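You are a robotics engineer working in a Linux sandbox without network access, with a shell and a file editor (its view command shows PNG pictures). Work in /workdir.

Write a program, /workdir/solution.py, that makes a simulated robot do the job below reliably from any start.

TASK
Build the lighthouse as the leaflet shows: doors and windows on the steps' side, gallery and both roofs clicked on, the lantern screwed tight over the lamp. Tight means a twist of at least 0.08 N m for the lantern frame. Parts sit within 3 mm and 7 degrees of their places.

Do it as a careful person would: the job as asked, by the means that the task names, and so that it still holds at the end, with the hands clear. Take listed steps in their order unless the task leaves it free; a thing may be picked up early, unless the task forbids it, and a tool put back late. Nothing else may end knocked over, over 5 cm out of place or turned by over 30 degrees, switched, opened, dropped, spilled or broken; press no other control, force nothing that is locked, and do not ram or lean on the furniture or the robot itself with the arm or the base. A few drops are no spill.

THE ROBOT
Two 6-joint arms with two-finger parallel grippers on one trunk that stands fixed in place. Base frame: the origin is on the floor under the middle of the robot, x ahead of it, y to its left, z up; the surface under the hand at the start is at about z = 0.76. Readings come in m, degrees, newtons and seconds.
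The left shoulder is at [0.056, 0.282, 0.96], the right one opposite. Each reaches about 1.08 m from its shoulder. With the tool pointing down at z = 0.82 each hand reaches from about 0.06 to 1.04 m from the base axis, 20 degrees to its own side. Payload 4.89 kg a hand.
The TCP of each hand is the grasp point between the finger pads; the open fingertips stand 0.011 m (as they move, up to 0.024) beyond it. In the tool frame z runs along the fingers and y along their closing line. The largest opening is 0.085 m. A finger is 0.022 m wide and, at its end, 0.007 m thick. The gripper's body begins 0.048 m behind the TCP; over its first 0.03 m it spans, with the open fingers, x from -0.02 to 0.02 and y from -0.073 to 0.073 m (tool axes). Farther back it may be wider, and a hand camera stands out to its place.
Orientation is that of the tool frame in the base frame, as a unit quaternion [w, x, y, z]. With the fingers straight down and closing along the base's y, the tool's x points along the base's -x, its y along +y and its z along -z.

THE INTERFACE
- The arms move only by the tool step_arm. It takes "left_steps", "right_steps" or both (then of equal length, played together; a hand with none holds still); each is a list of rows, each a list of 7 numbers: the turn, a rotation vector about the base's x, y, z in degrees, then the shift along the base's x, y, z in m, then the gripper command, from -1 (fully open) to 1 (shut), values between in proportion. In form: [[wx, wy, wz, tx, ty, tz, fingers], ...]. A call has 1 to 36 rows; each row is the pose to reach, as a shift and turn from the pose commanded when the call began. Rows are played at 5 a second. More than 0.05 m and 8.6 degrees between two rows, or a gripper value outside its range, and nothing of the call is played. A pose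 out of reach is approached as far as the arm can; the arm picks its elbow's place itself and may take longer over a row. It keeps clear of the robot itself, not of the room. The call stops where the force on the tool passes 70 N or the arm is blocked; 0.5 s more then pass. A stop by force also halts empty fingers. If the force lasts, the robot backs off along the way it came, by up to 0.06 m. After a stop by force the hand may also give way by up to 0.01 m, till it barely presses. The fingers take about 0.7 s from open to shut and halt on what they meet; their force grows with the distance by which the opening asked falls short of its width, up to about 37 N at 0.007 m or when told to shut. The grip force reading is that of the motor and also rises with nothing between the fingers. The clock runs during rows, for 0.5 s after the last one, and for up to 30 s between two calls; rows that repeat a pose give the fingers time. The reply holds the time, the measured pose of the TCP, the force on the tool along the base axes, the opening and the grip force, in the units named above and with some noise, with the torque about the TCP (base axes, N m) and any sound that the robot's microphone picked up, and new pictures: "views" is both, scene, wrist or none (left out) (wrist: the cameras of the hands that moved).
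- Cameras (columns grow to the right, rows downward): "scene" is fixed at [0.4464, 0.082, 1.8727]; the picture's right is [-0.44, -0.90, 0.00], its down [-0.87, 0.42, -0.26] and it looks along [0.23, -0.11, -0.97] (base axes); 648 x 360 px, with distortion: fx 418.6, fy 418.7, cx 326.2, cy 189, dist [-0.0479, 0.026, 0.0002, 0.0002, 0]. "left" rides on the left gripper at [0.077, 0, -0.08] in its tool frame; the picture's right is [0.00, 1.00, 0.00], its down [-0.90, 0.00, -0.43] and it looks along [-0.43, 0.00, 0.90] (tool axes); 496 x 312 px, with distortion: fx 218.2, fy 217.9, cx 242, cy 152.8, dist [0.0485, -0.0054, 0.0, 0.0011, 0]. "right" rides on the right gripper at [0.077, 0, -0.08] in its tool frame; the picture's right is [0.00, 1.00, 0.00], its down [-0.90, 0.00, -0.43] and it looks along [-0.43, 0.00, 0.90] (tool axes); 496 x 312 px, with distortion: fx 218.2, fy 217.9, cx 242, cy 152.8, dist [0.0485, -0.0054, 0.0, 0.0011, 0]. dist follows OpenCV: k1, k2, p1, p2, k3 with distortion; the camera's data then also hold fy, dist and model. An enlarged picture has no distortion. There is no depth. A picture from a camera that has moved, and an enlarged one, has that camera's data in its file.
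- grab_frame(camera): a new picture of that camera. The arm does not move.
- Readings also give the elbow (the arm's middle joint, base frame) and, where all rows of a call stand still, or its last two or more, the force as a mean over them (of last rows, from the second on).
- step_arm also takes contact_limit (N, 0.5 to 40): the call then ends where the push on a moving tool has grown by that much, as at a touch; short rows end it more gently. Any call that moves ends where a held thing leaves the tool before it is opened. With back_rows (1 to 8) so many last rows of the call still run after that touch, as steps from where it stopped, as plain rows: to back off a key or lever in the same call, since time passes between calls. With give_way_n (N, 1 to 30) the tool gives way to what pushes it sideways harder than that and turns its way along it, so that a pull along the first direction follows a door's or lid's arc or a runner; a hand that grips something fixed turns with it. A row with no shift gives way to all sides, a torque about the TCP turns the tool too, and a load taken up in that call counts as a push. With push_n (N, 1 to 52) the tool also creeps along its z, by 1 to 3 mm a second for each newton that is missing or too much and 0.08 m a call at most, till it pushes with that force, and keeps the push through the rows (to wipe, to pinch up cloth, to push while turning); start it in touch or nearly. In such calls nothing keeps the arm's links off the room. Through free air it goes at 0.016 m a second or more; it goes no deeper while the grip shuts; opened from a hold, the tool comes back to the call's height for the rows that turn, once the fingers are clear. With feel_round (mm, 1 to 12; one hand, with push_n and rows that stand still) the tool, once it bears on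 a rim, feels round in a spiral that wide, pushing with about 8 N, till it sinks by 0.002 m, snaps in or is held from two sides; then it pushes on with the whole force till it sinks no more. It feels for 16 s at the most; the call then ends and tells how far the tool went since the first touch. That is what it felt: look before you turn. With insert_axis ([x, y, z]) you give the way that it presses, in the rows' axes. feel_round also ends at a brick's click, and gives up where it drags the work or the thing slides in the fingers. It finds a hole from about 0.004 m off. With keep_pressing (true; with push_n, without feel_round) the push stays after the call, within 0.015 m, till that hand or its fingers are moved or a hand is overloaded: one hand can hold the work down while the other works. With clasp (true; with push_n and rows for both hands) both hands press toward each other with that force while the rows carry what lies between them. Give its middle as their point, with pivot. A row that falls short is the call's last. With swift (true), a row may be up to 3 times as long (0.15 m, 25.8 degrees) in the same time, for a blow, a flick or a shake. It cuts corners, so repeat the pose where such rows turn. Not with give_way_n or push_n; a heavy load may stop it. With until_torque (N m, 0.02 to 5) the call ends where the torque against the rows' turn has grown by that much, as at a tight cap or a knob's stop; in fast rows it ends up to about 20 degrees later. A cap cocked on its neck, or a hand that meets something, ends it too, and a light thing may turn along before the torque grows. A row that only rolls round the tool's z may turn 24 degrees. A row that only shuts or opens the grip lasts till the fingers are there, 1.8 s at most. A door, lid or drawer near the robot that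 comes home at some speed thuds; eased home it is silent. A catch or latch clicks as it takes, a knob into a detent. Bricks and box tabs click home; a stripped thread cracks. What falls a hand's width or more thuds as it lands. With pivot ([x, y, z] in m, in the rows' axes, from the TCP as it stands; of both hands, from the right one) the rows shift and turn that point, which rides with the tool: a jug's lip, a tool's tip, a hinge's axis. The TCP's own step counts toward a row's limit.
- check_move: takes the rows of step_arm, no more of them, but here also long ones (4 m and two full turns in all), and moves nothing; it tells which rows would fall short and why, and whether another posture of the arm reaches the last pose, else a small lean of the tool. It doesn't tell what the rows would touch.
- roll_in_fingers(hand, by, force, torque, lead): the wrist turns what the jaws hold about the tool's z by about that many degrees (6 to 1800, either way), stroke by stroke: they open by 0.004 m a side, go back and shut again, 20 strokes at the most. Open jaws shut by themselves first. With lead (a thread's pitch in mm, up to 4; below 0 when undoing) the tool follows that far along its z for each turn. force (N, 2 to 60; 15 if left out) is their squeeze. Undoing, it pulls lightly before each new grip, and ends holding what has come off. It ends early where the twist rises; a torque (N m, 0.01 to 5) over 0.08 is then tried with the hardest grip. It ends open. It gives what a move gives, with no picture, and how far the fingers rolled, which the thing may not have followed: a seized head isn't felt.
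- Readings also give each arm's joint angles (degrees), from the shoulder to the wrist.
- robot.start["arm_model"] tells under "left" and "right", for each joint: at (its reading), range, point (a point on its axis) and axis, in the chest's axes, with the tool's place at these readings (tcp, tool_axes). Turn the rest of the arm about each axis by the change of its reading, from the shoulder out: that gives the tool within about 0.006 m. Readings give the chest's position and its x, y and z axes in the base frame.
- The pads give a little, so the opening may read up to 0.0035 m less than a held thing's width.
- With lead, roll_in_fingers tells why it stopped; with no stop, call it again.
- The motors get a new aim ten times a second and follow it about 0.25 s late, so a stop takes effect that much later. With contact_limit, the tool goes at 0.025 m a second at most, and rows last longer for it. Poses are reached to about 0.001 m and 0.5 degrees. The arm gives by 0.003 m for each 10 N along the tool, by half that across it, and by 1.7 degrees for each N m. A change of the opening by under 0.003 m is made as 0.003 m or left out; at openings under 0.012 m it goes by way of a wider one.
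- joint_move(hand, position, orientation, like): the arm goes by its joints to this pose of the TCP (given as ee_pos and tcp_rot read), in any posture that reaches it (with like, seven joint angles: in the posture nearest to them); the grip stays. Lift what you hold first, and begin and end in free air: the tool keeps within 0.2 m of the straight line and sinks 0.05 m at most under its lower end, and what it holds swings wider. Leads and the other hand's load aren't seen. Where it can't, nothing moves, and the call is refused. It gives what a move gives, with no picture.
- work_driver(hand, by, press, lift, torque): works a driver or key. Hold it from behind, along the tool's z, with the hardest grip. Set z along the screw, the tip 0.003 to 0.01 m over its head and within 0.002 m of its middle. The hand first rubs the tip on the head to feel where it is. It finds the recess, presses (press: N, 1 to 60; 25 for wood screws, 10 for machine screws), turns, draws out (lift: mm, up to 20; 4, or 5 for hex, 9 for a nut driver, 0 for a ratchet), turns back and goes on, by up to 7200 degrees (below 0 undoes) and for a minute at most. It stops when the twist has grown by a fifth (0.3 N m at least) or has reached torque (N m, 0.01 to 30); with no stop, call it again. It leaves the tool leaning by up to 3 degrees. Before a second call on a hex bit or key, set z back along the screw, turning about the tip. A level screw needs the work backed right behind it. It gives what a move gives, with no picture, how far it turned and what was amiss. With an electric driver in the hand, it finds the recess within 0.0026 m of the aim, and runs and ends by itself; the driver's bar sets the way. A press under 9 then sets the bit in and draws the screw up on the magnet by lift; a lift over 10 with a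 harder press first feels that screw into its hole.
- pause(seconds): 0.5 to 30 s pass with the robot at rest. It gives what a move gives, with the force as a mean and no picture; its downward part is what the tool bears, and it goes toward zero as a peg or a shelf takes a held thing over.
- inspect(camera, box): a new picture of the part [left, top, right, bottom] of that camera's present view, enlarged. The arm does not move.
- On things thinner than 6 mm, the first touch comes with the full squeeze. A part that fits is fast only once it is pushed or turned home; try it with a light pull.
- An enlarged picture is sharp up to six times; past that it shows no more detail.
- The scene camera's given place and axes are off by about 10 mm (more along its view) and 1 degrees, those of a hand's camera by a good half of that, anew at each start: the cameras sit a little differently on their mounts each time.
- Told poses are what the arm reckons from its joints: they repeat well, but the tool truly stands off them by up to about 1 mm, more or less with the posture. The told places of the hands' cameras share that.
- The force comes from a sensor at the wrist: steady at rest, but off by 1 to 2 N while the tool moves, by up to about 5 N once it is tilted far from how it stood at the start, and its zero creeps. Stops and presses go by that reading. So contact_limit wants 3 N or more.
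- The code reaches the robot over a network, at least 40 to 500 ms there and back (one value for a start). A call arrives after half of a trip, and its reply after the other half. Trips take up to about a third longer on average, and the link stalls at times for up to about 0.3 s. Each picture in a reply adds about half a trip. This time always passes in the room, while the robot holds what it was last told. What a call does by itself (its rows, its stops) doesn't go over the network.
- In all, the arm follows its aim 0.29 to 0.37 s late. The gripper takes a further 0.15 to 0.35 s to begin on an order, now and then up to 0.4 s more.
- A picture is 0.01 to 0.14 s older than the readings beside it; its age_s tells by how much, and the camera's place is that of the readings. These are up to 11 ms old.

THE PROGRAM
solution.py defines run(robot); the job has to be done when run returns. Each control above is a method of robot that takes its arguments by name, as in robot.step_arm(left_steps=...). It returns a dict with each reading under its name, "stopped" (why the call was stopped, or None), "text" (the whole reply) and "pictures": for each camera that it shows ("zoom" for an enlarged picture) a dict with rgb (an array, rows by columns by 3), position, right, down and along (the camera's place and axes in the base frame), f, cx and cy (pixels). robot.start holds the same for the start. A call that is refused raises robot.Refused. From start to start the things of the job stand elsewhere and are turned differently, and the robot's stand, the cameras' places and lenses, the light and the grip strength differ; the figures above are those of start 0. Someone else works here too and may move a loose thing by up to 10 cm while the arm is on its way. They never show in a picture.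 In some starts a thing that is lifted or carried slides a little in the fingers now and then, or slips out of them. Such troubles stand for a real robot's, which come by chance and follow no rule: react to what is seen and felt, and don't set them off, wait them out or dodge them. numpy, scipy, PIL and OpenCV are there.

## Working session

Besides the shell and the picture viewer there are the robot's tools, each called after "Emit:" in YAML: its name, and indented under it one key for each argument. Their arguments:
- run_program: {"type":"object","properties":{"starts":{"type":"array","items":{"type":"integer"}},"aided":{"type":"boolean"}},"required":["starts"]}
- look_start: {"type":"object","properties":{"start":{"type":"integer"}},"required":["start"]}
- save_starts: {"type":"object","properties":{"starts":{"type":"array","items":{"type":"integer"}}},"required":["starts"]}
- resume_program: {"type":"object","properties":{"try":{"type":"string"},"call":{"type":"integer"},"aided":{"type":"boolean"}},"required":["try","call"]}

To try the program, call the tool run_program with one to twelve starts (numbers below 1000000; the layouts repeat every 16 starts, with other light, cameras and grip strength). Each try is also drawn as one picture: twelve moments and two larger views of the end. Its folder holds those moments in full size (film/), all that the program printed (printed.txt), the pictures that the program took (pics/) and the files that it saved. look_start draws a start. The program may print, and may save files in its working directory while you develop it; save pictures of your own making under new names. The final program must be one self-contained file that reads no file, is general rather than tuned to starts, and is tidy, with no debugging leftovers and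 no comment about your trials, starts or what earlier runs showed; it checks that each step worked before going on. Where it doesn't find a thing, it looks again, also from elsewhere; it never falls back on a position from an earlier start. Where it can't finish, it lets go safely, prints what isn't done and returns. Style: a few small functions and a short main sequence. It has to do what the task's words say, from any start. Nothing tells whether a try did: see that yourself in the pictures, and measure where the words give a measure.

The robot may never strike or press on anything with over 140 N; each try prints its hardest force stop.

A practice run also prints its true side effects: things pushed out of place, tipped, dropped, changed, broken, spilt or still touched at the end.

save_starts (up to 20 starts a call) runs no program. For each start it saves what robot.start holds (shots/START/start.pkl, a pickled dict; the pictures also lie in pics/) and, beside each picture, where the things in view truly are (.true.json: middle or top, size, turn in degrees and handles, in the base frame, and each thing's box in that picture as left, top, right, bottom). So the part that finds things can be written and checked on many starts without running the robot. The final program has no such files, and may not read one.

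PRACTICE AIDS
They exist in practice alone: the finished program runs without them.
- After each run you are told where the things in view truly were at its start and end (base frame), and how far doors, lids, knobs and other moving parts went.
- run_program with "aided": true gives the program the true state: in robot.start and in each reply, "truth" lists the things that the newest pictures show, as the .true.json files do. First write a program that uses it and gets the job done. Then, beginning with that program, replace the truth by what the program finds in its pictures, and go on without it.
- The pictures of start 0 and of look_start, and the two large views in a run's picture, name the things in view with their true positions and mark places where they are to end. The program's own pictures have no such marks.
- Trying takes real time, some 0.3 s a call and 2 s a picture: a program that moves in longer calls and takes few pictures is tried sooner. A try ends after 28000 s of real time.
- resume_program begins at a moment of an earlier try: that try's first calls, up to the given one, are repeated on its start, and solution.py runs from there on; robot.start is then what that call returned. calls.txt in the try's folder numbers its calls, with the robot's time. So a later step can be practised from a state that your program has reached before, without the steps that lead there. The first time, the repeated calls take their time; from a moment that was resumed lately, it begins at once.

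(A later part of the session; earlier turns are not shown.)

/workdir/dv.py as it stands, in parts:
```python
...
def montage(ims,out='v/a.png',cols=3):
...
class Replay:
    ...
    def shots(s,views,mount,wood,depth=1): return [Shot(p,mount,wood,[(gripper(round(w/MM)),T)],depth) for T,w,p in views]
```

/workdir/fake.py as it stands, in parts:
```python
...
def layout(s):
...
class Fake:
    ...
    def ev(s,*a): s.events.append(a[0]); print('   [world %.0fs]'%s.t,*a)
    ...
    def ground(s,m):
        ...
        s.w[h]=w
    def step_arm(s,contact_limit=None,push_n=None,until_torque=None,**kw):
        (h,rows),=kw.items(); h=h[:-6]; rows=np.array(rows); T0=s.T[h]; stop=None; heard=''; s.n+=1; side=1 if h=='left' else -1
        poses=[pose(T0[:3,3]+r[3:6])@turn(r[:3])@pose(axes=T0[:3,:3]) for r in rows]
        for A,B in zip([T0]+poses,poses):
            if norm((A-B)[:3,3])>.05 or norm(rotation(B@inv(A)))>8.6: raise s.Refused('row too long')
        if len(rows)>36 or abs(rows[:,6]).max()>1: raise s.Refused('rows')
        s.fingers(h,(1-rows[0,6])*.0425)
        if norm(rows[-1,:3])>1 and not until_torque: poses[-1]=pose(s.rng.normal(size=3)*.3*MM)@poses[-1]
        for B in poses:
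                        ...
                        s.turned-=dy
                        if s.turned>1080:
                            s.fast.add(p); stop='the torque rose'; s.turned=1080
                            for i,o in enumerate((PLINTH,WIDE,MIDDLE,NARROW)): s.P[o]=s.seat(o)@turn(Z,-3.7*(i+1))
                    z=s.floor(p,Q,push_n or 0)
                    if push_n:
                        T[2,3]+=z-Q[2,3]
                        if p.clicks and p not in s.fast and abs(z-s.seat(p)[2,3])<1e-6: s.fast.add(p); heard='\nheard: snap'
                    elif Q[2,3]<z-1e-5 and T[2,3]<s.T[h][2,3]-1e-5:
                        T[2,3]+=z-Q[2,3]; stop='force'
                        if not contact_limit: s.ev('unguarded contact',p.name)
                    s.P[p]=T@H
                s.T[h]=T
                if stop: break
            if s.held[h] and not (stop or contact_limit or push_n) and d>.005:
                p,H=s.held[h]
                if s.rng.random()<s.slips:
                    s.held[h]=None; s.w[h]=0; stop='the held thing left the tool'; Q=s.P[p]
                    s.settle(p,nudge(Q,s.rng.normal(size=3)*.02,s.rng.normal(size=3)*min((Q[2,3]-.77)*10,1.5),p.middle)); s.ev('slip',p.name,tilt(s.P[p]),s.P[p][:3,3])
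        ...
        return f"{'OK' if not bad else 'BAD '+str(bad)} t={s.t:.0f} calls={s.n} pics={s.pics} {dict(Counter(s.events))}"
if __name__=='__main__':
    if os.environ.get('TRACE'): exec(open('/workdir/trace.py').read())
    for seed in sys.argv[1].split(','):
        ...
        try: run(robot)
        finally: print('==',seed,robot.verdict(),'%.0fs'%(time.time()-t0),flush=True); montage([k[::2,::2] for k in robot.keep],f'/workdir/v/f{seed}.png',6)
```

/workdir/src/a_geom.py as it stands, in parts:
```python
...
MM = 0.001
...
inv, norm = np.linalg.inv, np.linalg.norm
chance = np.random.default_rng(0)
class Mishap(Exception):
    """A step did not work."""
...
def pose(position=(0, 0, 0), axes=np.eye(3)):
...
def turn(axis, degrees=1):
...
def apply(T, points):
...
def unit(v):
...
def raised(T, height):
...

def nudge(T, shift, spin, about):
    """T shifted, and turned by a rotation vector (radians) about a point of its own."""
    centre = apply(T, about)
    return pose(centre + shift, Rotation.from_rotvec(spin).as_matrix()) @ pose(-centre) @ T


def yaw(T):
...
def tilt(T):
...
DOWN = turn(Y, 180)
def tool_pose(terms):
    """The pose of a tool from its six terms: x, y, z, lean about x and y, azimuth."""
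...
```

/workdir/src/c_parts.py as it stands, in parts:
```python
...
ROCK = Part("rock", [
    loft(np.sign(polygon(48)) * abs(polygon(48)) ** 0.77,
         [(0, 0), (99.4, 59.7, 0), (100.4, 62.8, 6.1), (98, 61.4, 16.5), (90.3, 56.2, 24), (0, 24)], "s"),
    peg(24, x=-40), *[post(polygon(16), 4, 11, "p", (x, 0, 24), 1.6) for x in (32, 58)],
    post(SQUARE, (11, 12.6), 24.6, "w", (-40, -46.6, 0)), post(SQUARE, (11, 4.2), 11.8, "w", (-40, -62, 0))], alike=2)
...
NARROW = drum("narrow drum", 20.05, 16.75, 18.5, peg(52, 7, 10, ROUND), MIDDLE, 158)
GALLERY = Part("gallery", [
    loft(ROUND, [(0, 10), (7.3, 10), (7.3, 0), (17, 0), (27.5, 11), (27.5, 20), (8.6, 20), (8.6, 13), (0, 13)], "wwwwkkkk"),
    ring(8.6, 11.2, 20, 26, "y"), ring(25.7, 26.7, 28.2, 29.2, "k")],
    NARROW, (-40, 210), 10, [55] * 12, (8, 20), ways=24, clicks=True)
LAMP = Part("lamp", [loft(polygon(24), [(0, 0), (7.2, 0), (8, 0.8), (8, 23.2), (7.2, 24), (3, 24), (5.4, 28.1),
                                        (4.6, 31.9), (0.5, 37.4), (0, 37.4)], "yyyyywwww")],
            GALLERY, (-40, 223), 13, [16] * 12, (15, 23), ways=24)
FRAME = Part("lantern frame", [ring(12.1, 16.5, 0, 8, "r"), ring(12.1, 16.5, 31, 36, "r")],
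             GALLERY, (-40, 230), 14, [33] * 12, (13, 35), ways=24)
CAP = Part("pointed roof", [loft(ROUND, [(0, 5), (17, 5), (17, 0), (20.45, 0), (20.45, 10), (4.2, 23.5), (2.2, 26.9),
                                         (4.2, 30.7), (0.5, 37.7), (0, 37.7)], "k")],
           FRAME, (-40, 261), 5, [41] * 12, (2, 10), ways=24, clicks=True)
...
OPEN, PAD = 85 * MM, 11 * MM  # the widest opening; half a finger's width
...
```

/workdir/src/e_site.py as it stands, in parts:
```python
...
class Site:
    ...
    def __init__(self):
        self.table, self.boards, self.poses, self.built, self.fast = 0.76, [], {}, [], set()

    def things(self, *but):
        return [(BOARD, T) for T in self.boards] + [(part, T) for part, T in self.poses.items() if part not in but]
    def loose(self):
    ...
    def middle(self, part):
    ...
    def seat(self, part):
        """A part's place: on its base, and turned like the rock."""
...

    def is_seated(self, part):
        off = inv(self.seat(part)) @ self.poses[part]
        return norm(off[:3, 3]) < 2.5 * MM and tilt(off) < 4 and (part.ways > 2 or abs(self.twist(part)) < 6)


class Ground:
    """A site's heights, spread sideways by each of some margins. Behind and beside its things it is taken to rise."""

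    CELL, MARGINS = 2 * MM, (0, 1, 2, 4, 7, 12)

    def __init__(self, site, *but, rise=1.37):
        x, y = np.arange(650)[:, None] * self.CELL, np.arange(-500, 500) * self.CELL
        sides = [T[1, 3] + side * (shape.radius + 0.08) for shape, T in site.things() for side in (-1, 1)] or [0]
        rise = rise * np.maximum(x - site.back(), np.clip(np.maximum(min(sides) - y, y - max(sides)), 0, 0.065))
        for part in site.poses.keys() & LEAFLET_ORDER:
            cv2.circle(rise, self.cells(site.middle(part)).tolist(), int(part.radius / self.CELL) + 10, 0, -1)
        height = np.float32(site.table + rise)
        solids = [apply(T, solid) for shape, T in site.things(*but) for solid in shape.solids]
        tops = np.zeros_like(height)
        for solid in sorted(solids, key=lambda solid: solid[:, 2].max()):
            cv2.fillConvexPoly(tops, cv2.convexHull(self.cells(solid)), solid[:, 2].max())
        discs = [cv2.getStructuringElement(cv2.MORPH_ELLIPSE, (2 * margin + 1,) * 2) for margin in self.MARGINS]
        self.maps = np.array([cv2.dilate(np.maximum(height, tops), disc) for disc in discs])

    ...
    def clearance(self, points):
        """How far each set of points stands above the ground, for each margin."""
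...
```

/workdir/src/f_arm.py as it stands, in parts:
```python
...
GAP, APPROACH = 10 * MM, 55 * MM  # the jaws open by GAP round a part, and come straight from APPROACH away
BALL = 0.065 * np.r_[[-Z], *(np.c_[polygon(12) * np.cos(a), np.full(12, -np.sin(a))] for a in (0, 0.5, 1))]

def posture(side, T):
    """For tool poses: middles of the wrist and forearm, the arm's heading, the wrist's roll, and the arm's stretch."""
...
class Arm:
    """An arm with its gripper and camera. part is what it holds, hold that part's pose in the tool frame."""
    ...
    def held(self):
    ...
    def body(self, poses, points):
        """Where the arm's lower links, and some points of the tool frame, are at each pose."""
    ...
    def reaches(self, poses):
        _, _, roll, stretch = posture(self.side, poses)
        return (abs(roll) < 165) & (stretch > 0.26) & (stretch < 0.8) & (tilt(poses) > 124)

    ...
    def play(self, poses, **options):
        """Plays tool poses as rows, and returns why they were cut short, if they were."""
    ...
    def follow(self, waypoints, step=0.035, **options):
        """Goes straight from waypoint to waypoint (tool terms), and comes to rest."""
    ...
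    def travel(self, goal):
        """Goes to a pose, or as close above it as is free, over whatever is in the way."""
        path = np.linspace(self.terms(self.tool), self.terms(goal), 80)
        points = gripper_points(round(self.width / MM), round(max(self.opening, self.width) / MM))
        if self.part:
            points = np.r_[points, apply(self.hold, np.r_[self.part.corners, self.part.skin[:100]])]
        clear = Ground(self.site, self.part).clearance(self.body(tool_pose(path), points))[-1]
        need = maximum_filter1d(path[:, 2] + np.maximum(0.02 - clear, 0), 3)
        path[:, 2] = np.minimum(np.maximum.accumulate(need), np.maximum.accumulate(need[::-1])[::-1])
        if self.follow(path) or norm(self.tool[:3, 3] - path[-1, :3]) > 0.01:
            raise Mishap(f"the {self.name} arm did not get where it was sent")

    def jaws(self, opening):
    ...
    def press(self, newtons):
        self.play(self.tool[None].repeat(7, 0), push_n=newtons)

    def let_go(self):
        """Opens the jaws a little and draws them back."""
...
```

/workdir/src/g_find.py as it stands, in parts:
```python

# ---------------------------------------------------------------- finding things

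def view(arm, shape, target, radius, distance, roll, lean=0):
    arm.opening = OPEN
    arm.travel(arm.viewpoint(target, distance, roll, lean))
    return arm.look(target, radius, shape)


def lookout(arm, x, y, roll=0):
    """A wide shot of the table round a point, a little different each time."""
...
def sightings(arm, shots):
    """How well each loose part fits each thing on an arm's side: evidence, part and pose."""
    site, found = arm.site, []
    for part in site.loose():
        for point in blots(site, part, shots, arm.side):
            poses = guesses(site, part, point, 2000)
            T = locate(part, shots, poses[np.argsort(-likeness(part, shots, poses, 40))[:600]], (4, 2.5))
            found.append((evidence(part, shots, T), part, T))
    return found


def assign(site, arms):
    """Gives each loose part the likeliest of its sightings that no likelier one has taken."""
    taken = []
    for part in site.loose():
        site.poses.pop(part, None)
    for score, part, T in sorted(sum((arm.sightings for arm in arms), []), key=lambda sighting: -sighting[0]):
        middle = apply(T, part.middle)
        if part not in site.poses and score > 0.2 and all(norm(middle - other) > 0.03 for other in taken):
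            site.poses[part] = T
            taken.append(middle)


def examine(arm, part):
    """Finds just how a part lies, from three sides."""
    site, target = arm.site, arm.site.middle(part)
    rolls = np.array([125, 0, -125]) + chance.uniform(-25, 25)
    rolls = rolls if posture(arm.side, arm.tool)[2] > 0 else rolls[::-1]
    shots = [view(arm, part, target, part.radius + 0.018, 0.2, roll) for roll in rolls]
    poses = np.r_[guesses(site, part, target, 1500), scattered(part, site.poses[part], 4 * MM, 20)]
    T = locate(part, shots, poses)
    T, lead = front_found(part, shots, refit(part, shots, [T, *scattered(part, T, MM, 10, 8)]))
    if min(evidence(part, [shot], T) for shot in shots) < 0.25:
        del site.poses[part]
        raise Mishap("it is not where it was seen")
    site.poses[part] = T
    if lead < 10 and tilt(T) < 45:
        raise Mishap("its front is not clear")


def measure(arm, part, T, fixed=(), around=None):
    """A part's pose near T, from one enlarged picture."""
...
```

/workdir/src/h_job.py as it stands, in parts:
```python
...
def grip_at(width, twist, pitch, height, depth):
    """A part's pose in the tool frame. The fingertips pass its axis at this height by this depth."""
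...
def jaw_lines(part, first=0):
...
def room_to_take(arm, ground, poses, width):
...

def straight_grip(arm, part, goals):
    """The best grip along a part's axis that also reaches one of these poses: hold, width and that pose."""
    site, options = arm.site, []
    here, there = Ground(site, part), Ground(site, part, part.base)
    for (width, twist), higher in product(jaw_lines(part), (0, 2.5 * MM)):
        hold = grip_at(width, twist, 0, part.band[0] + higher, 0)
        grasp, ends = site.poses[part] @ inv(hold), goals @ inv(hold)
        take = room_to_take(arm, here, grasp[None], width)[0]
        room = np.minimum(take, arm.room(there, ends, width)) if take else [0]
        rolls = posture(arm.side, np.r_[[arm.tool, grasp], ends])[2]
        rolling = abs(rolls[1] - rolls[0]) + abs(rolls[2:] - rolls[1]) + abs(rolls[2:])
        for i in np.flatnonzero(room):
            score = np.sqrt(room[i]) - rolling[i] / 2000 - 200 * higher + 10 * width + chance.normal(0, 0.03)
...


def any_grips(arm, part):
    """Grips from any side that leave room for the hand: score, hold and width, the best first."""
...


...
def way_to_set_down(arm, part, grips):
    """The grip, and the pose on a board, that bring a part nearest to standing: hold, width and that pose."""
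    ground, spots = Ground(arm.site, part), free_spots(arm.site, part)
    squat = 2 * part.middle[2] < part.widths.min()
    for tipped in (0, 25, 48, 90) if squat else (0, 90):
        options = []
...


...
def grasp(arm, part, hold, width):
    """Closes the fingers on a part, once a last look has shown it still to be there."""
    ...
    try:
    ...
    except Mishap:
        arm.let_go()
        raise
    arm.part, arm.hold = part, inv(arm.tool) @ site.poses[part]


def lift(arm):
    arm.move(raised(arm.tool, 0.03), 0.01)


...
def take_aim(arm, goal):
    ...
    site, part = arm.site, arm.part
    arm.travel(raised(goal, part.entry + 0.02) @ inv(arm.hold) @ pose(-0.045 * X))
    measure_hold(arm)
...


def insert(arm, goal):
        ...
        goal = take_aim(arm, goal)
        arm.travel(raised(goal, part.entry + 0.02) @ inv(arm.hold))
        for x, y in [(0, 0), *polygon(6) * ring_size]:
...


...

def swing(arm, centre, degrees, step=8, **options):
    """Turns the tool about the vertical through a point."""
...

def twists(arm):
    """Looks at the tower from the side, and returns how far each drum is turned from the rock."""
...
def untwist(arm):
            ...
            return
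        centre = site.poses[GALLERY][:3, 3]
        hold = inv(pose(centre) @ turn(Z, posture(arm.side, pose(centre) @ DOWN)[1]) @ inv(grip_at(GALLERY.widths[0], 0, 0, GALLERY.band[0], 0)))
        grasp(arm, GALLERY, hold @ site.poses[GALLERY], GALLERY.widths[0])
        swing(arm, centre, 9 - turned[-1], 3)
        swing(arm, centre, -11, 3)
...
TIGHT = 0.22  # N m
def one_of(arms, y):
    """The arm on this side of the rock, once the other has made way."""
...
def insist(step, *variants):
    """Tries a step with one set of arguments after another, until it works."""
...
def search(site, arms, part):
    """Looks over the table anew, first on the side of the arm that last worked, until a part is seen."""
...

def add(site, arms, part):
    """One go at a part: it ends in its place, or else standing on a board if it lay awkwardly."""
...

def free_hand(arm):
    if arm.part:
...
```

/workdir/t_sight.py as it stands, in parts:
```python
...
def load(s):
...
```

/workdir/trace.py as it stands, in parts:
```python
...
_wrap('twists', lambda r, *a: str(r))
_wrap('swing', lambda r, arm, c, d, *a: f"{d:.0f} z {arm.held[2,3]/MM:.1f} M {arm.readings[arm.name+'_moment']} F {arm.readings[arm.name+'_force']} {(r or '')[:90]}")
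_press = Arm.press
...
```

```bash
cd /workdir && export OMP_NUM_THREADS=1 OPENBLAS_NUM_THREADS=1 && python - <<'E'
p='fake.py'; s=open(p).read()
s=s.replace("if __name__=='__main__':\n",'''def no_vision():
    G=globals(); jig=lambda p,T,k=1: nudge(T,chance.normal(size=3)*.2*MM*k,chance.normal(size=3)*.004*k,p.middle)
    def look(arm,target=None,radius=np.inf,at=None): arm.robot.pics+=1; return arm
    def spot_rock(arm,x,y): lookout(arm,x,y); arm.site.poses[ROCK]=robot.P[ROCK].copy()
    def calibrate(arm): [view(arm,ROCK,arm.site.middle(ROCK),.11,.26,r,l) for r,l in CALIBRATION_VIEWS]
    def find_board(arm,shots): return max(robot.boards,key=lambda B:B[1,3]*arm.side)
    def sightings(arm,shots): return [(.45,p,jig(p,robot.P[p],10)) for p in arm.site.loose() if (robot.P[p]-robot.P[ROCK])[1,3]*arm.side>-.1]
    def near(p,T,d): return norm(apply(T,p.middle)-apply(robot.P[p],p.middle))<d
    def locate(p,shots,poses,*a): return jig(p,robot.P[p]) if near(p,shots[0].site.poses[p],.025) else shots[0].site.poses[p]
    def refit(p,shots,starts,fixed=()):
        T=robot.P[p] if p.ways<3 else robot.P[p]@turn(Z,yaw(inv(robot.P[p])@starts[0]))
        return jig(p,T) if near(p,starts[0],.01) else starts[0]
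    def evidence(p,shots,T): return .5 if near(p,T,.002) else .1
    def agreement(p,shots,T): return np.full(100,evidence(p,shots,T))
    def front_found(p,shots,T): return T,50
    def evolve(p,shots,poses,*a): return .5,poses[0]
    Arm.look=look
    for f in (spot_rock,calibrate,find_board,sightings,locate,refit,evidence,agreement,front_found,evolve): G[f.__name__]=f
if __name__=='__main__':
    if os.environ.get('FAST'): no_vision()
''')
s=s.replace("; montage([k[::2,::2] for k in robot.keep]","; robot.keep and montage([k[::2,::2] for k in robot.keep]")
open(p,'w').write(s)
p='src/g_find.py'; s=open(p).read()
s=s.replace('''roll, lean)
             for roll, lean in ((125, -33), (60, -5), (0, 12), (-60, -5), (-125, -33))]''','''roll, lean) for roll, lean in CALIBRATION_VIEWS]''')
s=s.replace('''finding things

''','''finding things

CALIBRATION_VIEWS = (125, -33), (60, -5), (0, 12), (-60, -5), (-125, -33)  # roll and lean


''',1)
open(p,'w').write(s)
p='src/h_job.py'; s=open(p).read()
s=s.replace("    squat = 2 * part.middle[2] < part.widths.min()\n","").replace("if squat else","if part.squat else")
a=s.index("        hold = inv(pose(centre) @ turn(Z, posture"); b=s.index("        swing(arm, centre, 9 -")
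s=s[:a]+'''        site.poses[GALLERY] = pose(centre) @ turn(Z, posture(arm.side, pose(centre) @ DOWN)[1])
        grasp(arm, GALLERY, grip_at(GALLERY.widths[0], 0, 0, GALLERY.band[0], 0), GALLERY.widths[0])
'''+s[b:]
open(p,'w').write(s)
E
(FAST=1 timeout 500 python fake.py 0,1,2,3,4,5,6,7 > o1.txt 2>&1 & FAST=1 timeout 500 python fake.py 8,9,10,11,12,13,14,15 > o2.txt 2>&1; wait); cat o1.txt o2.txt | uniq -c | cut -c1-170 | head -120
```

```text
      1 The lighthouse is built.
      1 == 0 OK t=643 calls=251 pics=97 {} 14s
      1    [world 322s] released tilted narrow drum 90.2589045545362
      1    [world 652s] unguarded contact gallery
      1    [world 653s] unguarded contact gallery
      1 The lighthouse is built.
      1 == 1 OK t=710 calls=273 pics=107 {'released tilted': 1, 'unguarded contact': 2} 14s
      1 The lighthouse is built.
      1 == 2 OK t=608 calls=238 pics=97 {} 14s
      1    [world 358s] LIMIT -39.91067049632813 0.8212020548742573
      1 The narrow drum: the left arm did not get where it was sent.
      1    [world 489s] LIMIT 34.07868725747534 0.8174845540598166
      1 The lamp: the right arm did not get where it was sent.
      1    [world 572s] LIMIT 33.99912401366059 0.8246334442230335
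      1 The lantern frame: the right arm did not get where it was sent.
      1    [world 611s] LIMIT 34.025142920826575 0.8246182215884953
      1 The lantern frame: the right arm did not get where it was sent.
      1    [world 650s] LIMIT 34.10994808640059 0.8247449182063694
      1 The lantern frame: the right arm did not get where it was sent.
      1    [world 689s] LIMIT 34.075963906787116 0.8247176565794176
      1 The lantern frame: the right arm did not get where it was sent.
      1    [world 691s] LIMIT 43.079415601398956 0.8195515675948786
      1    [world 730s] LIMIT 34.0710424168315 0.8248436124228783
      1 The lantern frame: the right arm did not get where it was sent.
      1    [world 770s] LIMIT 34.0657399324923 0.8246121425782957
      1 The lantern frame: the right arm did not get where it was sent.
      1    [world 772s] LIMIT 35.830980479185094 0.8172360257487848
      1    [world 811s] LIMIT 34.05715186281583 0.8243628251687838
      1 The lantern frame: the right arm did not get where it was sent.
      1    [world 852s] LIMIT 34.07670906173757 0.82458516267019
      1 The lantern frame: the right arm did not get where it was sent.
      1    [world 893s] LIMIT 34.09782480425741 0.8243341332742041
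      1 The lantern frame: the right arm did not get where it was sent.
      1    [world 894s] LIMIT 43.50817047308189 0.8170990838273469
      1    [world 932s] LIMIT 34.05055210833879 0.8244247125692136
      1 The lantern frame: the right arm did not get where it was sent.
      1 Not done: lantern frame, pointed roof.
      1 == 3 BAD ['lantern frame', 'pointed roof'] t=950 calls=363 pics=139 {'LIMIT': 15} 29s
      1 The lighthouse is built.
      1 == 4 OK t=617 calls=240 pics=97 {} 14s
      1    [world 621s] unguarded contact gallery
      1    [world 623s] unguarded contact gallery
      1 The lighthouse is built.
      1 == 5 OK t=679 calls=276 pics=97 {'unguarded contact': 2} 12s
      1 Not done: gallery, lamp, lantern frame, pointed roof.
      1 == 6 BAD ['gallery', 'lamp', 'lantern frame', 'pointed roof'] t=763 calls=287 pics=115 {} 36s
      1    [world 263s] LIMIT -54.66410078366651 0.8209213185420101
      1 The middle drum: the left arm did not get where it was sent.
      1 Not done: gallery, lamp, lantern frame, pointed roof.
      1 == 7 BAD ['gallery', 'lamp', 'lantern frame', 'pointed roof'] t=740 calls=282 pics=115 {'LIMIT': 1} 41s
      1 Not done: gallery, lamp, lantern frame, pointed roof.
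      1 == 8 BAD ['gallery', 'lamp', 'lantern frame', 'pointed roof'] t=694 calls=265 pics=110 {} 36s
      1    [world 562s] unguarded contact gallery
      1    [world 564s] unguarded contact gallery
      1 The lighthouse is built.
      1 == 9 OK t=624 calls=240 pics=97 {'unguarded contact': 2} 13s
      1    [world 561s] unguarded contact gallery
      1 The lighthouse is built.
      1 == 10 OK t=623 calls=244 pics=97 {'unguarded contact': 1} 12s
      1    [world 560s] unguarded contact gallery
      1    [world 595s] LIMIT -12.726033925642813 0.8202282880938995
      1 The pointed roof: the right arm did not get where it was sent.
      1    [world 634s] LIMIT 1.4623810447991445 0.8230517160455414
      1 The pointed roof: the right arm did not get where it was sent.
      1    [world 635s] LIMIT -5.137335254794561 0.8182058359115573
      1 The lighthouse is built.
      1 == 11 OK t=739 calls=303 pics=107 {'unguarded contact': 1, 'LIMIT': 3} 15s
      1 Not done: gallery, lamp, lantern frame, pointed roof.
      1 == 12 BAD ['gallery', 'lamp', 'lantern frame', 'pointed roof'] t=704 calls=264 pics=110 {} 35s
      1    [world 415s] released tilted lamp 89.6358103143622
      1 The lighthouse is built.
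      1 == 13 OK t=709 calls=271 pics=107 {'released tilted': 1} 17s
      1    [world 412s] released tilted lamp 89.67687417947793
      1    [world 654s] unguarded contact gallery
      1 The lighthouse is built.
      1 == 14 OK t=710 calls=278 pics=107 {'released tilted': 1, 'unguarded contact': 1} 16s
      1    [world 478s] released tilted lantern frame 24.715258349285264
      1    [world 635s] unguarded contact gallery
      1    [world 673s] LIMIT 54.9677340483693 0.8172183034556851
      1 The pointed roof: the right arm did not get where it was sent.
      1    [world 717s] LIMIT -16.42640131879418 0.8246155673724297
      1 The pointed roof: the right arm did not get where it was sent.
      1    [world 759s] LIMIT 11.965391790817698 0.8288141998347666
      1 The pointed roof: the right arm did not get where it was sent.
      1    [world 760s] LIMIT 10.413985874610157 0.8195511297686988
      1    [world 798s] LIMIT 11.976683798811488 0.8289799973483415
      1 The pointed roof: the right arm did not get where it was sent.
      1    [world 799s] LIMIT 19.643863563420982 0.8194548822229222
      1    [world 836s] LIMIT 26.2345637783436 0.8271346327010217
      1 The pointed roof: the right arm did not get where it was sent.
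      1    [world 838s] LIMIT 33.55818449040524 0.8184984905297695
      1    [world 879s] LIMIT 11.982341277921355 0.8287539940643663
      1 The pointed roof: the right arm did not get where it was sent.
      1    [world 881s] LIMIT 12.588735224519944 0.8186248440120596
      1    [world 919s] LIMIT -2.2260023403815214 0.8278855752845811
      1 The pointed roof: the right arm did not get where it was sent.
      1    [world 921s] LIMIT -8.709456732737106 0.8176571008770587
      1 The lighthouse is built.
      1 == 15 OK t=981 calls=373 pics=142 {'released tilted': 1, 'unguarded contact': 1, 'LIMIT': 12} 28s
```

```bash
cd /workdir && export OMP_NUM_THREADS=1 OPENBLAS_NUM_THREADS=1 && cat > t_reach.py <<'E'
exec(open('/workdir/fake.py').read().split("def no_vision")[0])
for s in range(16):
    B,P=layout(s); row=[]
    for p,up in ((NARROW,.02),(GALLERY,.02),(LAMP,.025),(FRAME,.004),(FRAME,.037),(CAP,.015)):
        T=raised(P[ROCK]@p.seat,up)@inv(grip_at(p.widths[0],0,0,p.band[0],0))
        row.append('%.3f/%.3f'%(posture(1,T)[3],posture(-1,T)[3]))
    print(s,(P[ROCK]@CAP.seat)[:2,3],*row)
m=pickle.load(open('/workdir/shots/7/start.pkl','rb')); print(m['chest position'] if 'chest position' in m else [k for k in m])
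for s in range(16,36): m=pickle.load(open(f'/workdir/shots/{s}/start.pkl','rb')); print(m['chest position'],m['chest axes'][0],end=';')
E
python t_reach.py
```

```text
0 [0.67 0.04] 0.659/0.703 0.675/0.717 0.688/0.730 0.680/0.723 0.696/0.738 0.694/0.736
1 [ 0.68 -0.03] 0.703/0.672 0.717/0.687 0.730/0.700 0.723/0.692 0.737/0.708 0.736/0.706
2 [0.64 0.01] 0.655/0.668 0.670/0.684 0.684/0.697 0.676/0.689 0.692/0.705 0.690/0.703
3 [ 0.78 -0.03] 0.781/0.751 0.794/0.765 0.806/0.777 0.799/0.770 0.812/0.784 0.811/0.782
4 [ 0.63 -0.03] 0.672/0.636 0.687/0.652 0.700/0.666 0.692/0.658 0.708/0.674 0.707/0.672
5 [ 0.69 -0.05] 0.723/0.668 0.737/0.683 0.750/0.696 0.742/0.689 0.757/0.704 0.756/0.703
6 [0.74 0.15] 0.673/0.825 0.688/0.838 0.702/0.849 0.694/0.842 0.709/0.855 0.708/0.854
7 [ 0.82 -0.01] 0.805/0.798 0.818/0.811 0.829/0.822 0.823/0.815 0.836/0.829 0.835/0.827
8 [0.67 0.19] 0.596/0.796 0.613/0.809 0.628/0.821 0.619/0.814 0.637/0.827 0.635/0.826
9 [0.62 0.05] 0.615/0.666 0.632/0.681 0.647/0.695 0.638/0.687 0.655/0.702 0.653/0.701
10 [0.59 0.12] 0.561/0.701 0.579/0.715 0.595/0.728 0.585/0.721 0.604/0.736 0.602/0.734
11 [0.68 0.1 ] 0.642/0.747 0.658/0.761 0.672/0.773 0.664/0.766 0.680/0.780 0.678/0.778
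12 [0.77 0.07] 0.727/0.798 0.742/0.811 0.754/0.822 0.747/0.816 0.761/0.829 0.760/0.828
13 [0.63 0.04] 0.627/0.672 0.644/0.687 0.658/0.700 0.649/0.693 0.666/0.708 0.664/0.707
14 [ 0.7  -0.08] 0.748/0.668 0.761/0.683 0.774/0.696 0.766/0.688 0.780/0.704 0.779/0.703
15 [0.73 0.05] 0.703/0.752 0.717/0.765 0.730/0.777 0.723/0.770 0.737/0.784 0.736/0.783
[0.0001, 0.0001, 0.9599]
[0.0, -0.0002, 0.96] [1.0, -0.0002, 0.0];[-0.0001, -0.0, 0.96] [1.0, -0.0002, 0.0];[0.0001, 0.0001, 0.9598] [1.0, -0.0002, 0.0];[0.0, 0.0001, 0.96] [1.0, -0.0002, 0.0];[-0.0003, -0.0001, 0.96] [1.0, -0.0002, 0.0];[0.0001, -0.0003, 0.9599] [1.0, -0.0002, 0.0];[-0.0002, -0.0, 0.96] [1.0, -0.0002, 0.0];[-0.0001, 0.0, 0.96] [1.0, 0.0, 0.0];[0.0, 0.0001, 0.96] [1.0, -0.0002, 0.0];[0.0001, -0.0, 0.96] [1.0, -0.0002, 0.0];[-0.0, -0.0, 0.9601] [1.0, -0.0002, 0.0];[-0.0001, -0.0001, 0.96] [1.0, -0.0002, 0.0];[0.0, -0.0001, 0.96] [1.0, -0.0002, 0.0];[0.0001, 0.0001, 0.96] [1.0, -0.0002, 0.0];[0.0001, -0.0, 0.9601] [1.0, -0.0002, 0.0];[0.0001, -0.0, 0.9601] [1.0, -0.0002, 0.0];[-0.0001, -0.0002, 0.9601] [1.0, -0.0002, 0.0];[-0.0002, 0.0001, 0.96] [1.0, -0.0002, 0.0];[0.0, 0.0, 0.96] [1.0, -0.0002, 0.0];[-0.0001, 0.0001, 0.9599] [1.0, -0.0002, 0.0];
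```

```bash
cd /workdir && export OMP_NUM_THREADS=1 OPENBLAS_NUM_THREADS=1
python - <<'E'
p='src/f_arm.py'; s=open(p).read()
s=s.replace("(stretch < 0.8) &","(stretch < REACH) &")
s=s.replace("BALL = 0.065","REACH = 0.803  # from the shoulder to the forearm's end, with the elbow a little bent\nBALL = 0.065")
a=s.index("        clear = Ground(self.site, self.part)"); b=s.index("        if self.follow(path)")
s=s[:a]+'''        ground = Ground(self.site, self.part)
        for _ in range(3):
            _, heading, _, stretch = posture(self.side, tool_pose(path))
            path[:, :3] -= apply(turn(Z, heading), X) * 1.15 * np.maximum(stretch - REACH, 0)[:, None]
            clear = ground.clearance(self.body(tool_pose(path), points))[-1]
            need = maximum_filter1d(path[:, 2] + np.maximum(0.018 - clear, 0), 3)
            path[:, 2] = np.minimum(np.maximum.accumulate(need), np.maximum.accumulate(need[::-1])[::-1])
'''+s[b:]
s=s.replace("self.play(self.tool[None].repeat(7, 0), push_n=newtons)","self.play(self.tool[None].repeat(7, 0), push_n=newtons, insert_axis=[0, 0, -1])")
open(p,'w').write(s)

p='src/e_site.py'; s=open(p).read()
s=s.replace("rise = rise * np.maximum(x - site.back(), np","rise = rise * np.maximum(np.minimum(x - site.back(), 0.21), np")
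s=s.replace("[], {}, [], set()\n","[], {}, [], set()\n        self.missed = []  # parts, with the points at which a close look did not find them\n")
a=s.index("    def is_seated"); b=s.index("class Ground")
s=s[:a]+'''    def is_seated(self, part, above=2.5 * MM):
        """Whether a part stands in its place, or at most so far above it."""
        off = inv(self.seat(part)) @ self.poses[part]
        square = tilt(off) < 4 and (part.ways > 2 or abs(self.twist(part)) < 6)
        return square and norm(off[:2, 3]) < 2.5 * MM and -3 * MM < off[2, 3] < above


'''+s[b:]
open(p,'w').write(s)

p='src/g_find.py'; s=open(p).read()
s=s.replace('''            found.append((evidence(part, shots, T), part, T))''','''            misses = sum(other is part and norm(apply(T, part.middle) - at) < 0.025 for other, at in site.missed)
            found.append((evidence(part, shots, T) - 0.06 * misses, part, T))''')
s=s.replace("and score > 0.2 and","and score > 0.15 and")
s=s.replace('''        del site.poses[part]
''','''        del site.poses[part]
        site.missed.append((part, target))
''')
open(p,'w').write(s)

p='src/h_job.py'; s=open(p).read()
a=s.index("def straight_grip"); b=s.index("def any_grips")
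s=s[:a]+'''def beside(part, goal, hold):
    """The tool's pose that holds a part above a goal and out of the camera's way to it."""
    tool = raised(goal, part.entry + 0.019) @ inv(hold)
    return pose(-unit(tool[..., :3, 0] * (1, 1, 0)) * (part.widths.max() / 2 + 0.014)) @ tool


def upright_grips(arm, part, goals, pitch):
    """Grips from above that also reach one of these poses of the part: score, hold, width and that pose."""
    here, there = Ground(arm.site, part), Ground(arm.site, part, part.base)
    for (width, twist), higher in product(jaw_lines(part), (0, 2.5 * MM)):
        hold = grip_at(width, twist, pitch, part.band[0] + higher + PAD * np.sin(np.radians(pitch)) / 2, 0)
        start, ends = arm.site.poses[part] @ inv(hold), goals @ inv(hold)
        able = arm.reaches(beside(part, goals, hold)) & arm.reaches(ends @ pose(-APPROACH * Z))
        take = room_to_take(arm, here, start[None], width)[0] if able.any() else 0
        room = np.minimum(take, able * arm.room(there, ends, width)) if take else [0]
        rolls = posture(arm.side, np.r_[[arm.tool, start], ends])[2]
        rolling = abs(rolls[1] - rolls[0]) + abs(rolls[2:] - rolls[1]) + 2 * abs(rolls[2:])
        for i in np.flatnonzero(room):
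            yield np.sqrt(room[i]) - rolling[i] / 2000 - 200 * higher + 10 * width + chance.normal(0, 0.03), hold, width, goals[i]


def straight_grip(arm, part, goals):
    """The best grip from above, with the hand leaning no more than its reach asks: hold, width and goal, or None."""
    for pitch in (0, 8, 16, 24):
        options = list(upright_grips(arm, part, goals, pitch))
        if options:
            return max(options, key=lambda option: option[0])[1:]


'''+s[b:]
s=s.replace("arm.travel(raised(goal, part.entry + 0.02) @ inv(arm.hold) @ pose(-0.045 * X))","arm.travel(beside(part, goal, arm.hold))")
s=s.replace("arm.travel(raised(goal, part.entry + 0.02) @ inv(arm.hold))","arm.travel(raised(goal, part.entry + 0.019) @ inv(arm.hold))")
a=s.index("def swing"); b=s.index("def twists")
s=s[:a]+'''def swing(arm, start, centre, degrees, step=8, **options):
    """Turns the tool about the vertical through a point, from a pose on but at the height it has."""
    angles = np.linspace(0, degrees, int(abs(degrees) / step) + 2)[1:]
    return arm.play(raised(about(centre, angles) @ start, (arm.tool - start)[2, 3]), **options)


def stroke(arm, start, centre, way):
    """How far the tool can turn about the vertical through a point, from a pose on and this way round."""
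    poses = about(centre, way * np.arange(5, 330, 5)) @ start
    room = arm.room(Ground(arm.site, FRAME, LAMP, GALLERY), poses, arm.width)
    return way * 5 * np.cumprod(room > 1).sum()


def screw(arm):
    """Turns the held part clockwise, stroke by stroke, until twice running the twist has passed TIGHT."""
    start, centre, turned, stops = arm.tool, arm.held[:3, 3], 0, 0
    while stops < 2:
        if turned > 1800:
            raise Mishap("it does not get tight")
        if stroke(arm, start, centre, -1) > -40:
            back, height = stroke(arm, start, centre, 1), arm.held[2, 3]
            arm.jaws(arm.width + GAP)
            swing(arm, start, centre, back)
            start = about(centre, back) @ start
            arm.jaws(0)
            arm.hold = inv(arm.tool) @ pose([*centre[:2], height])
        degrees, before = max(stroke(arm, start, centre, -1), -159), arm.tool
        stopped = swing(arm, start, centre, degrees, push_n=4, until_torque=TIGHT)
        start = about(centre, yaw(arm.tool @ inv(before))) @ start
        turned, stops = turned + max(-degrees, 60), stops + 1 if "torque" in (stopped or "") else 0
    arm.site.fast.add(arm.part)


'''+s[b:]
a=s.index("        centre = site.poses[GALLERY][:3, 3]"); b=s.index('        arm.let_go()\n    raise Mishap("the drums')
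s=s[:a]+'''        take_in_place(arm, GALLERY)
        for degrees in (9 - turned[-1], -11):
            swing(arm, arm.tool, arm.held[:3, 3], degrees, 3)
'''+s[b:]
s=s.replace('''def lift(arm):''','''def take_in_place(arm, part):
    grip = straight_grip(arm, part, arm.site.poses[part][None])
    if not grip:
        raise Mishap("there is no room for the hand")
    grasp(arm, part, *grip[:2])


def lift(arm):''')
a=s.index("def add("); b=s.index("def free_hand")
s=s[:a]+'''def bring(arm, part):
    """Puts a part on its base and says so, or else only stands it up on a board because it lay awkwardly."""
    site = arm.site
    grip = straight_grip(arm, part, site.seat(part) @ turn(Z, np.arange(part.ways) * 360 / part.ways))
    try:
        hold, width, goal = grip or way_to_set_down(arm, part, any_grips(arm, part))
        grasp(arm, part, hold, width)
    except Mishap:
        del site.poses[part]
        raise
    (insert if grip else set_down)(arm, goal)
    return bool(grip)


def add(site, arms, part):
    """One go at getting a part into its place."""
    if part not in site.poses:
        search(site, arms, part)
    arm = one_of(arms, (site.middle(part) - site.middle(ROCK))[1])
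    examine(arm, part)
    fasten = click if part.clicks else screw if part is FRAME else None
    if not site.is_seated(part, 0.65 * part.entry if fasten else 2.5 * MM):
        site.fast.discard(part)
        if not bring(arm, part):
            return
    elif fasten and part not in site.fast:
        take_in_place(arm, part)
    if arm.part:
        try:
            fasten and fasten(arm)
        finally:
            arm.let_go()
        site.poses[part] = measure(arm, part, site.poses[part])
    if not site.is_seated(part):
        site.fast.discard(part)
        raise Mishap("it does not sit as it should")
    site.poses[part] = pose([*site.poses[part][:2, 3], site.seat(part)[2, 3]]) @ turn(Z, yaw(site.poses[part]))
    site.built.append(part)
    if part is FRAME:
        insist(untwist, [arm], [arm])


'''+s[b:]
s=s.replace("    arm.part, arm.hold = part, inv(arm.tool) @ site.poses[part]","    arm.part, arm.hold, arm.sounds = part, inv(arm.tool) @ site.poses[part], \"\"")
open(p,'w').write(s)
p='src/a_geom.py'; s=open(p).read()
s=s.replace('''def nudge(''','''def about(centre, degrees):
    """A turn about the vertical through a point."""
    return pose(centre) @ turn(Z, degrees) @ pose(-centre)


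def nudge(''').replace("def nudge(T, shift, spin, about):","def nudge(T, shift, spin, pivot):").replace("centre = apply(T, about)","centre = apply(T, pivot)")
open(p,'w').write(s)
p='fake.py'; s=open(p).read()
s=s.replace("until_torque=None,**kw","until_torque=None,insert_axis=None,**kw").replace("if not contact_limit: s.ev('unguarded","if not contact_limit and p not in s.fast: s.ev('unguarded").replace("elif Q[2,3]<z-1e-5 and","elif p not in s.fast and Q[2,3]<z-1e-5 and")
open(p,'w').write(s)
p='trace.py'; s=open(p).read()
s=s.replace("lambda r, arm, c, d, *a:","lambda r, arm, st, c, d, *a:")
open(p,'w').write(s)
E
(FAST=1 timeout 500 python fake.py 0,1,2,3,4,5,6,7 > o1.txt 2>&1 & FAST=1 timeout 500 python fake.py 8,9,10,11,12,13,14,15 > o2.txt 2>&1; wait); cat o1.txt o2.txt | grep -v "is built" | uniq -c | cut -c1-170 | head -70
```

```text
      1 == 0 OK t=615 calls=236 pics=97 {} 19s
      1    [world 322s] released tilted narrow drum 90.25890455453622
      1 == 1 OK t=698 calls=265 pics=107 {'released tilted': 1} 24s
      1 == 2 OK t=615 calls=237 pics=97 {} 22s
      1 == 3 OK t=644 calls=247 pics=102 {} 21s
      1 == 4 OK t=664 calls=272 pics=97 {} 15s
      1 == 5 OK t=631 calls=242 pics=97 {} 18s
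      1 == 6 OK t=740 calls=322 pics=102 {} 27s
      1 == 7 OK t=692 calls=301 pics=102 {} 17s
      1 == 8 OK t=698 calls=311 pics=97 {} 20s
      1 == 9 OK t=620 calls=235 pics=97 {} 20s
      1 == 10 OK t=614 calls=234 pics=97 {} 22s
      1 == 11 OK t=628 calls=243 pics=97 {} 18s
      1 == 12 OK t=669 calls=285 pics=97 {} 18s
      1    [world 417s] released tilted lamp 89.6359086123021
      1 == 13 OK t=683 calls=261 pics=107 {'released tilted': 1} 27s
      1    [world 415s] released tilted lamp 89.67687417947793
      1 == 14 OK t=704 calls=272 pics=107 {'released tilted': 1} 26s
      1    [world 448s] released tilted lantern frame 25.24070047366947
      1 == 15 OK t=673 calls=264 pics=102 {'released tilted': 1} 19s
```

```bash
cd /workdir && ls && cat build.sh && wc -l src/* && cat trace.py
```

```text
ba.py
build.sh
dev.py
dims.pkl
dims.py
dv.py
fake.py
feat.pkl
ims1.pkl
ims2.pkl
labelled.pkl
lib0.py
mounts.pkl
o1.txt
o2.txt
old
pics
proto_lib.py
runs
shots
solution.py
src
start0
t0.py
t1.py
t2.py
t3.py
t4.py
t5.py
t6.py
t_col.py
t_exam.py
t_lab.py
t_lay.py
t_off.py
t_reach.py
t_rock.py
t_sight.py
tile.py
trace.py
v
x_survey.py
#!/bin/bash
# build.sh [extra files]: concatenates src/ (and dev add-ons) into solution.py
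cd /workdir && cat src/*.py "$@" > solution.py && python -c "import solution" && wc -l solution.py
  100 src/a_geom.py
   87 src/b_shape.py
   89 src/c_parts.py
  240 src/d_see.py
   74 src/e_site.py
  165 src/f_arm.py
  134 src/g_find.py
  366 src/h_job.py
 1255 total


# ---------------------------------------------------------------- development tracing (not part of the final program)
import pickle, time
np.set_printoptions(precision=2, suppress=True, linewidth=200)
TRACE = dict(log=[], truth={}, arm=None, scores=[])
TRUE_NAMES = {'lighthouse rock': ROCK, 'brick plinth': PLINTH, 'wide tower drum': WIDE, 'middle tower drum': MIDDLE, 'narrow tower drum': NARROW, 'little lamp': LAMP, 'cottage': COTTAGE, 'gallery': GALLERY, 'lantern frame': FRAME, 'pointed lantern roof': CAP, 'cottage roof': ROOF}
def _show(T): return f"{(T[:3,3]/MM).round(1)} yaw {yaw(T):.1f} tilt {tilt(T):.1f}"
def _wrap(name, after):
    inner = globals()[name]
    def outer(*a, **k):
        TRACE['scores'].clear()
        try: r = inner(*a, **k)
        except Mishap as e:
            print(f"  #{len(TRACE['log'])} {name} FAILED {e}", np.array(TRACE['scores'][-6:])); raise
        t = after(r, *a)
        if t: print(f"  #{len(TRACE['log'])} {name}", t)
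        return r
    globals()[name] = outer
def _keep(name, value):
    inner = globals()[name]
    def outer(*a):
        r = inner(*a); TRACE['scores'].append(value(r)); return r
    globals()[name] = outer
_keep('evidence', float); _keep('front_found', lambda r: r[1]); _keep('agreement', lambda r: r.mean() if len(r) else 0)
_wrap('calibrate', lambda r, arm: f"{arm.name} {_show(arm.site.poses[ROCK])} mount {arm.mount[:3,3]/MM} {rotation(arm.mount)} {np.array(TRACE['scores'])}")
_wrap('find_board', lambda r, *a: _show(r))
_wrap('assign', lambda r, site, arms: ' '.join(f"{p.name[:6]}:{s:.2f}{(T[:2,3]*100).round().astype(int)}/{tilt(T):.0f}" for arm in arms for s, p, T in arm.sightings if site.poses.get(p) is T))
_wrap('examine', lambda r, arm, p: f"{p.name} {_show(arm.site.poses[p])} lead/ev {np.array(TRACE['scores'][-7::2])}")
_wrap('measure', lambda r, arm, p, T, *a: f"{p.name[:6]} d {(r-T)[:3,3]/MM} {rotation(r@inv(T))} {TRACE['scores'][-1]:.2f}")
_wrap('grasp', lambda r, arm, p, hold, w: f"w {arm.width/MM:.1f} {tool_terms(arm.tool)[3:]} off {(arm.hold-hold)[:3,3]/MM}")
_wrap('line_up', lambda r, arm, g: f"{(arm.held-g)[:3,3]/MM} {rotation(arm.held@inv(g))}")
_wrap('touch_down', lambda r, arm, g: f"{(arm.held-g)[:3,3]/MM} F {arm.readings[arm.name+'_force']}")
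_wrap('twists', lambda r, *a: str(r))
_wrap('swing', lambda r, arm, st, c, d, *a: f"{d:.0f} z {arm.held[2,3]/MM:.1f} M {arm.readings[arm.name+'_moment']} F {arm.readings[arm.name+'_force']} {(r or '')[:90]}")
_press = Arm.press
def _traced_press(arm, n):
    _press(arm, n); print(f"  #{len(TRACE['log'])} press {n} {(arm.held-arm.site.seat(arm.part))[:3,3]/MM} F {arm.readings[arm.name+'_force']} {arm.sounds}")
Arm.press = _traced_press
_run = run
def run(robot):
    class Logged:
        start, Refused = robot.start, robot.Refused
        def __getattr__(self, name):
            def call(**k):
                r = getattr(robot, name)(**k); TRACE['log'].append((name, k, r)); return r
            return call
    TRACE['log'].clear()
    try: _run(Logged())
    finally:
        if type(robot).__name__ != 'Fake': pickle.dump((robot.start, TRACE['log']), open('log.pkl', 'wb'))
```

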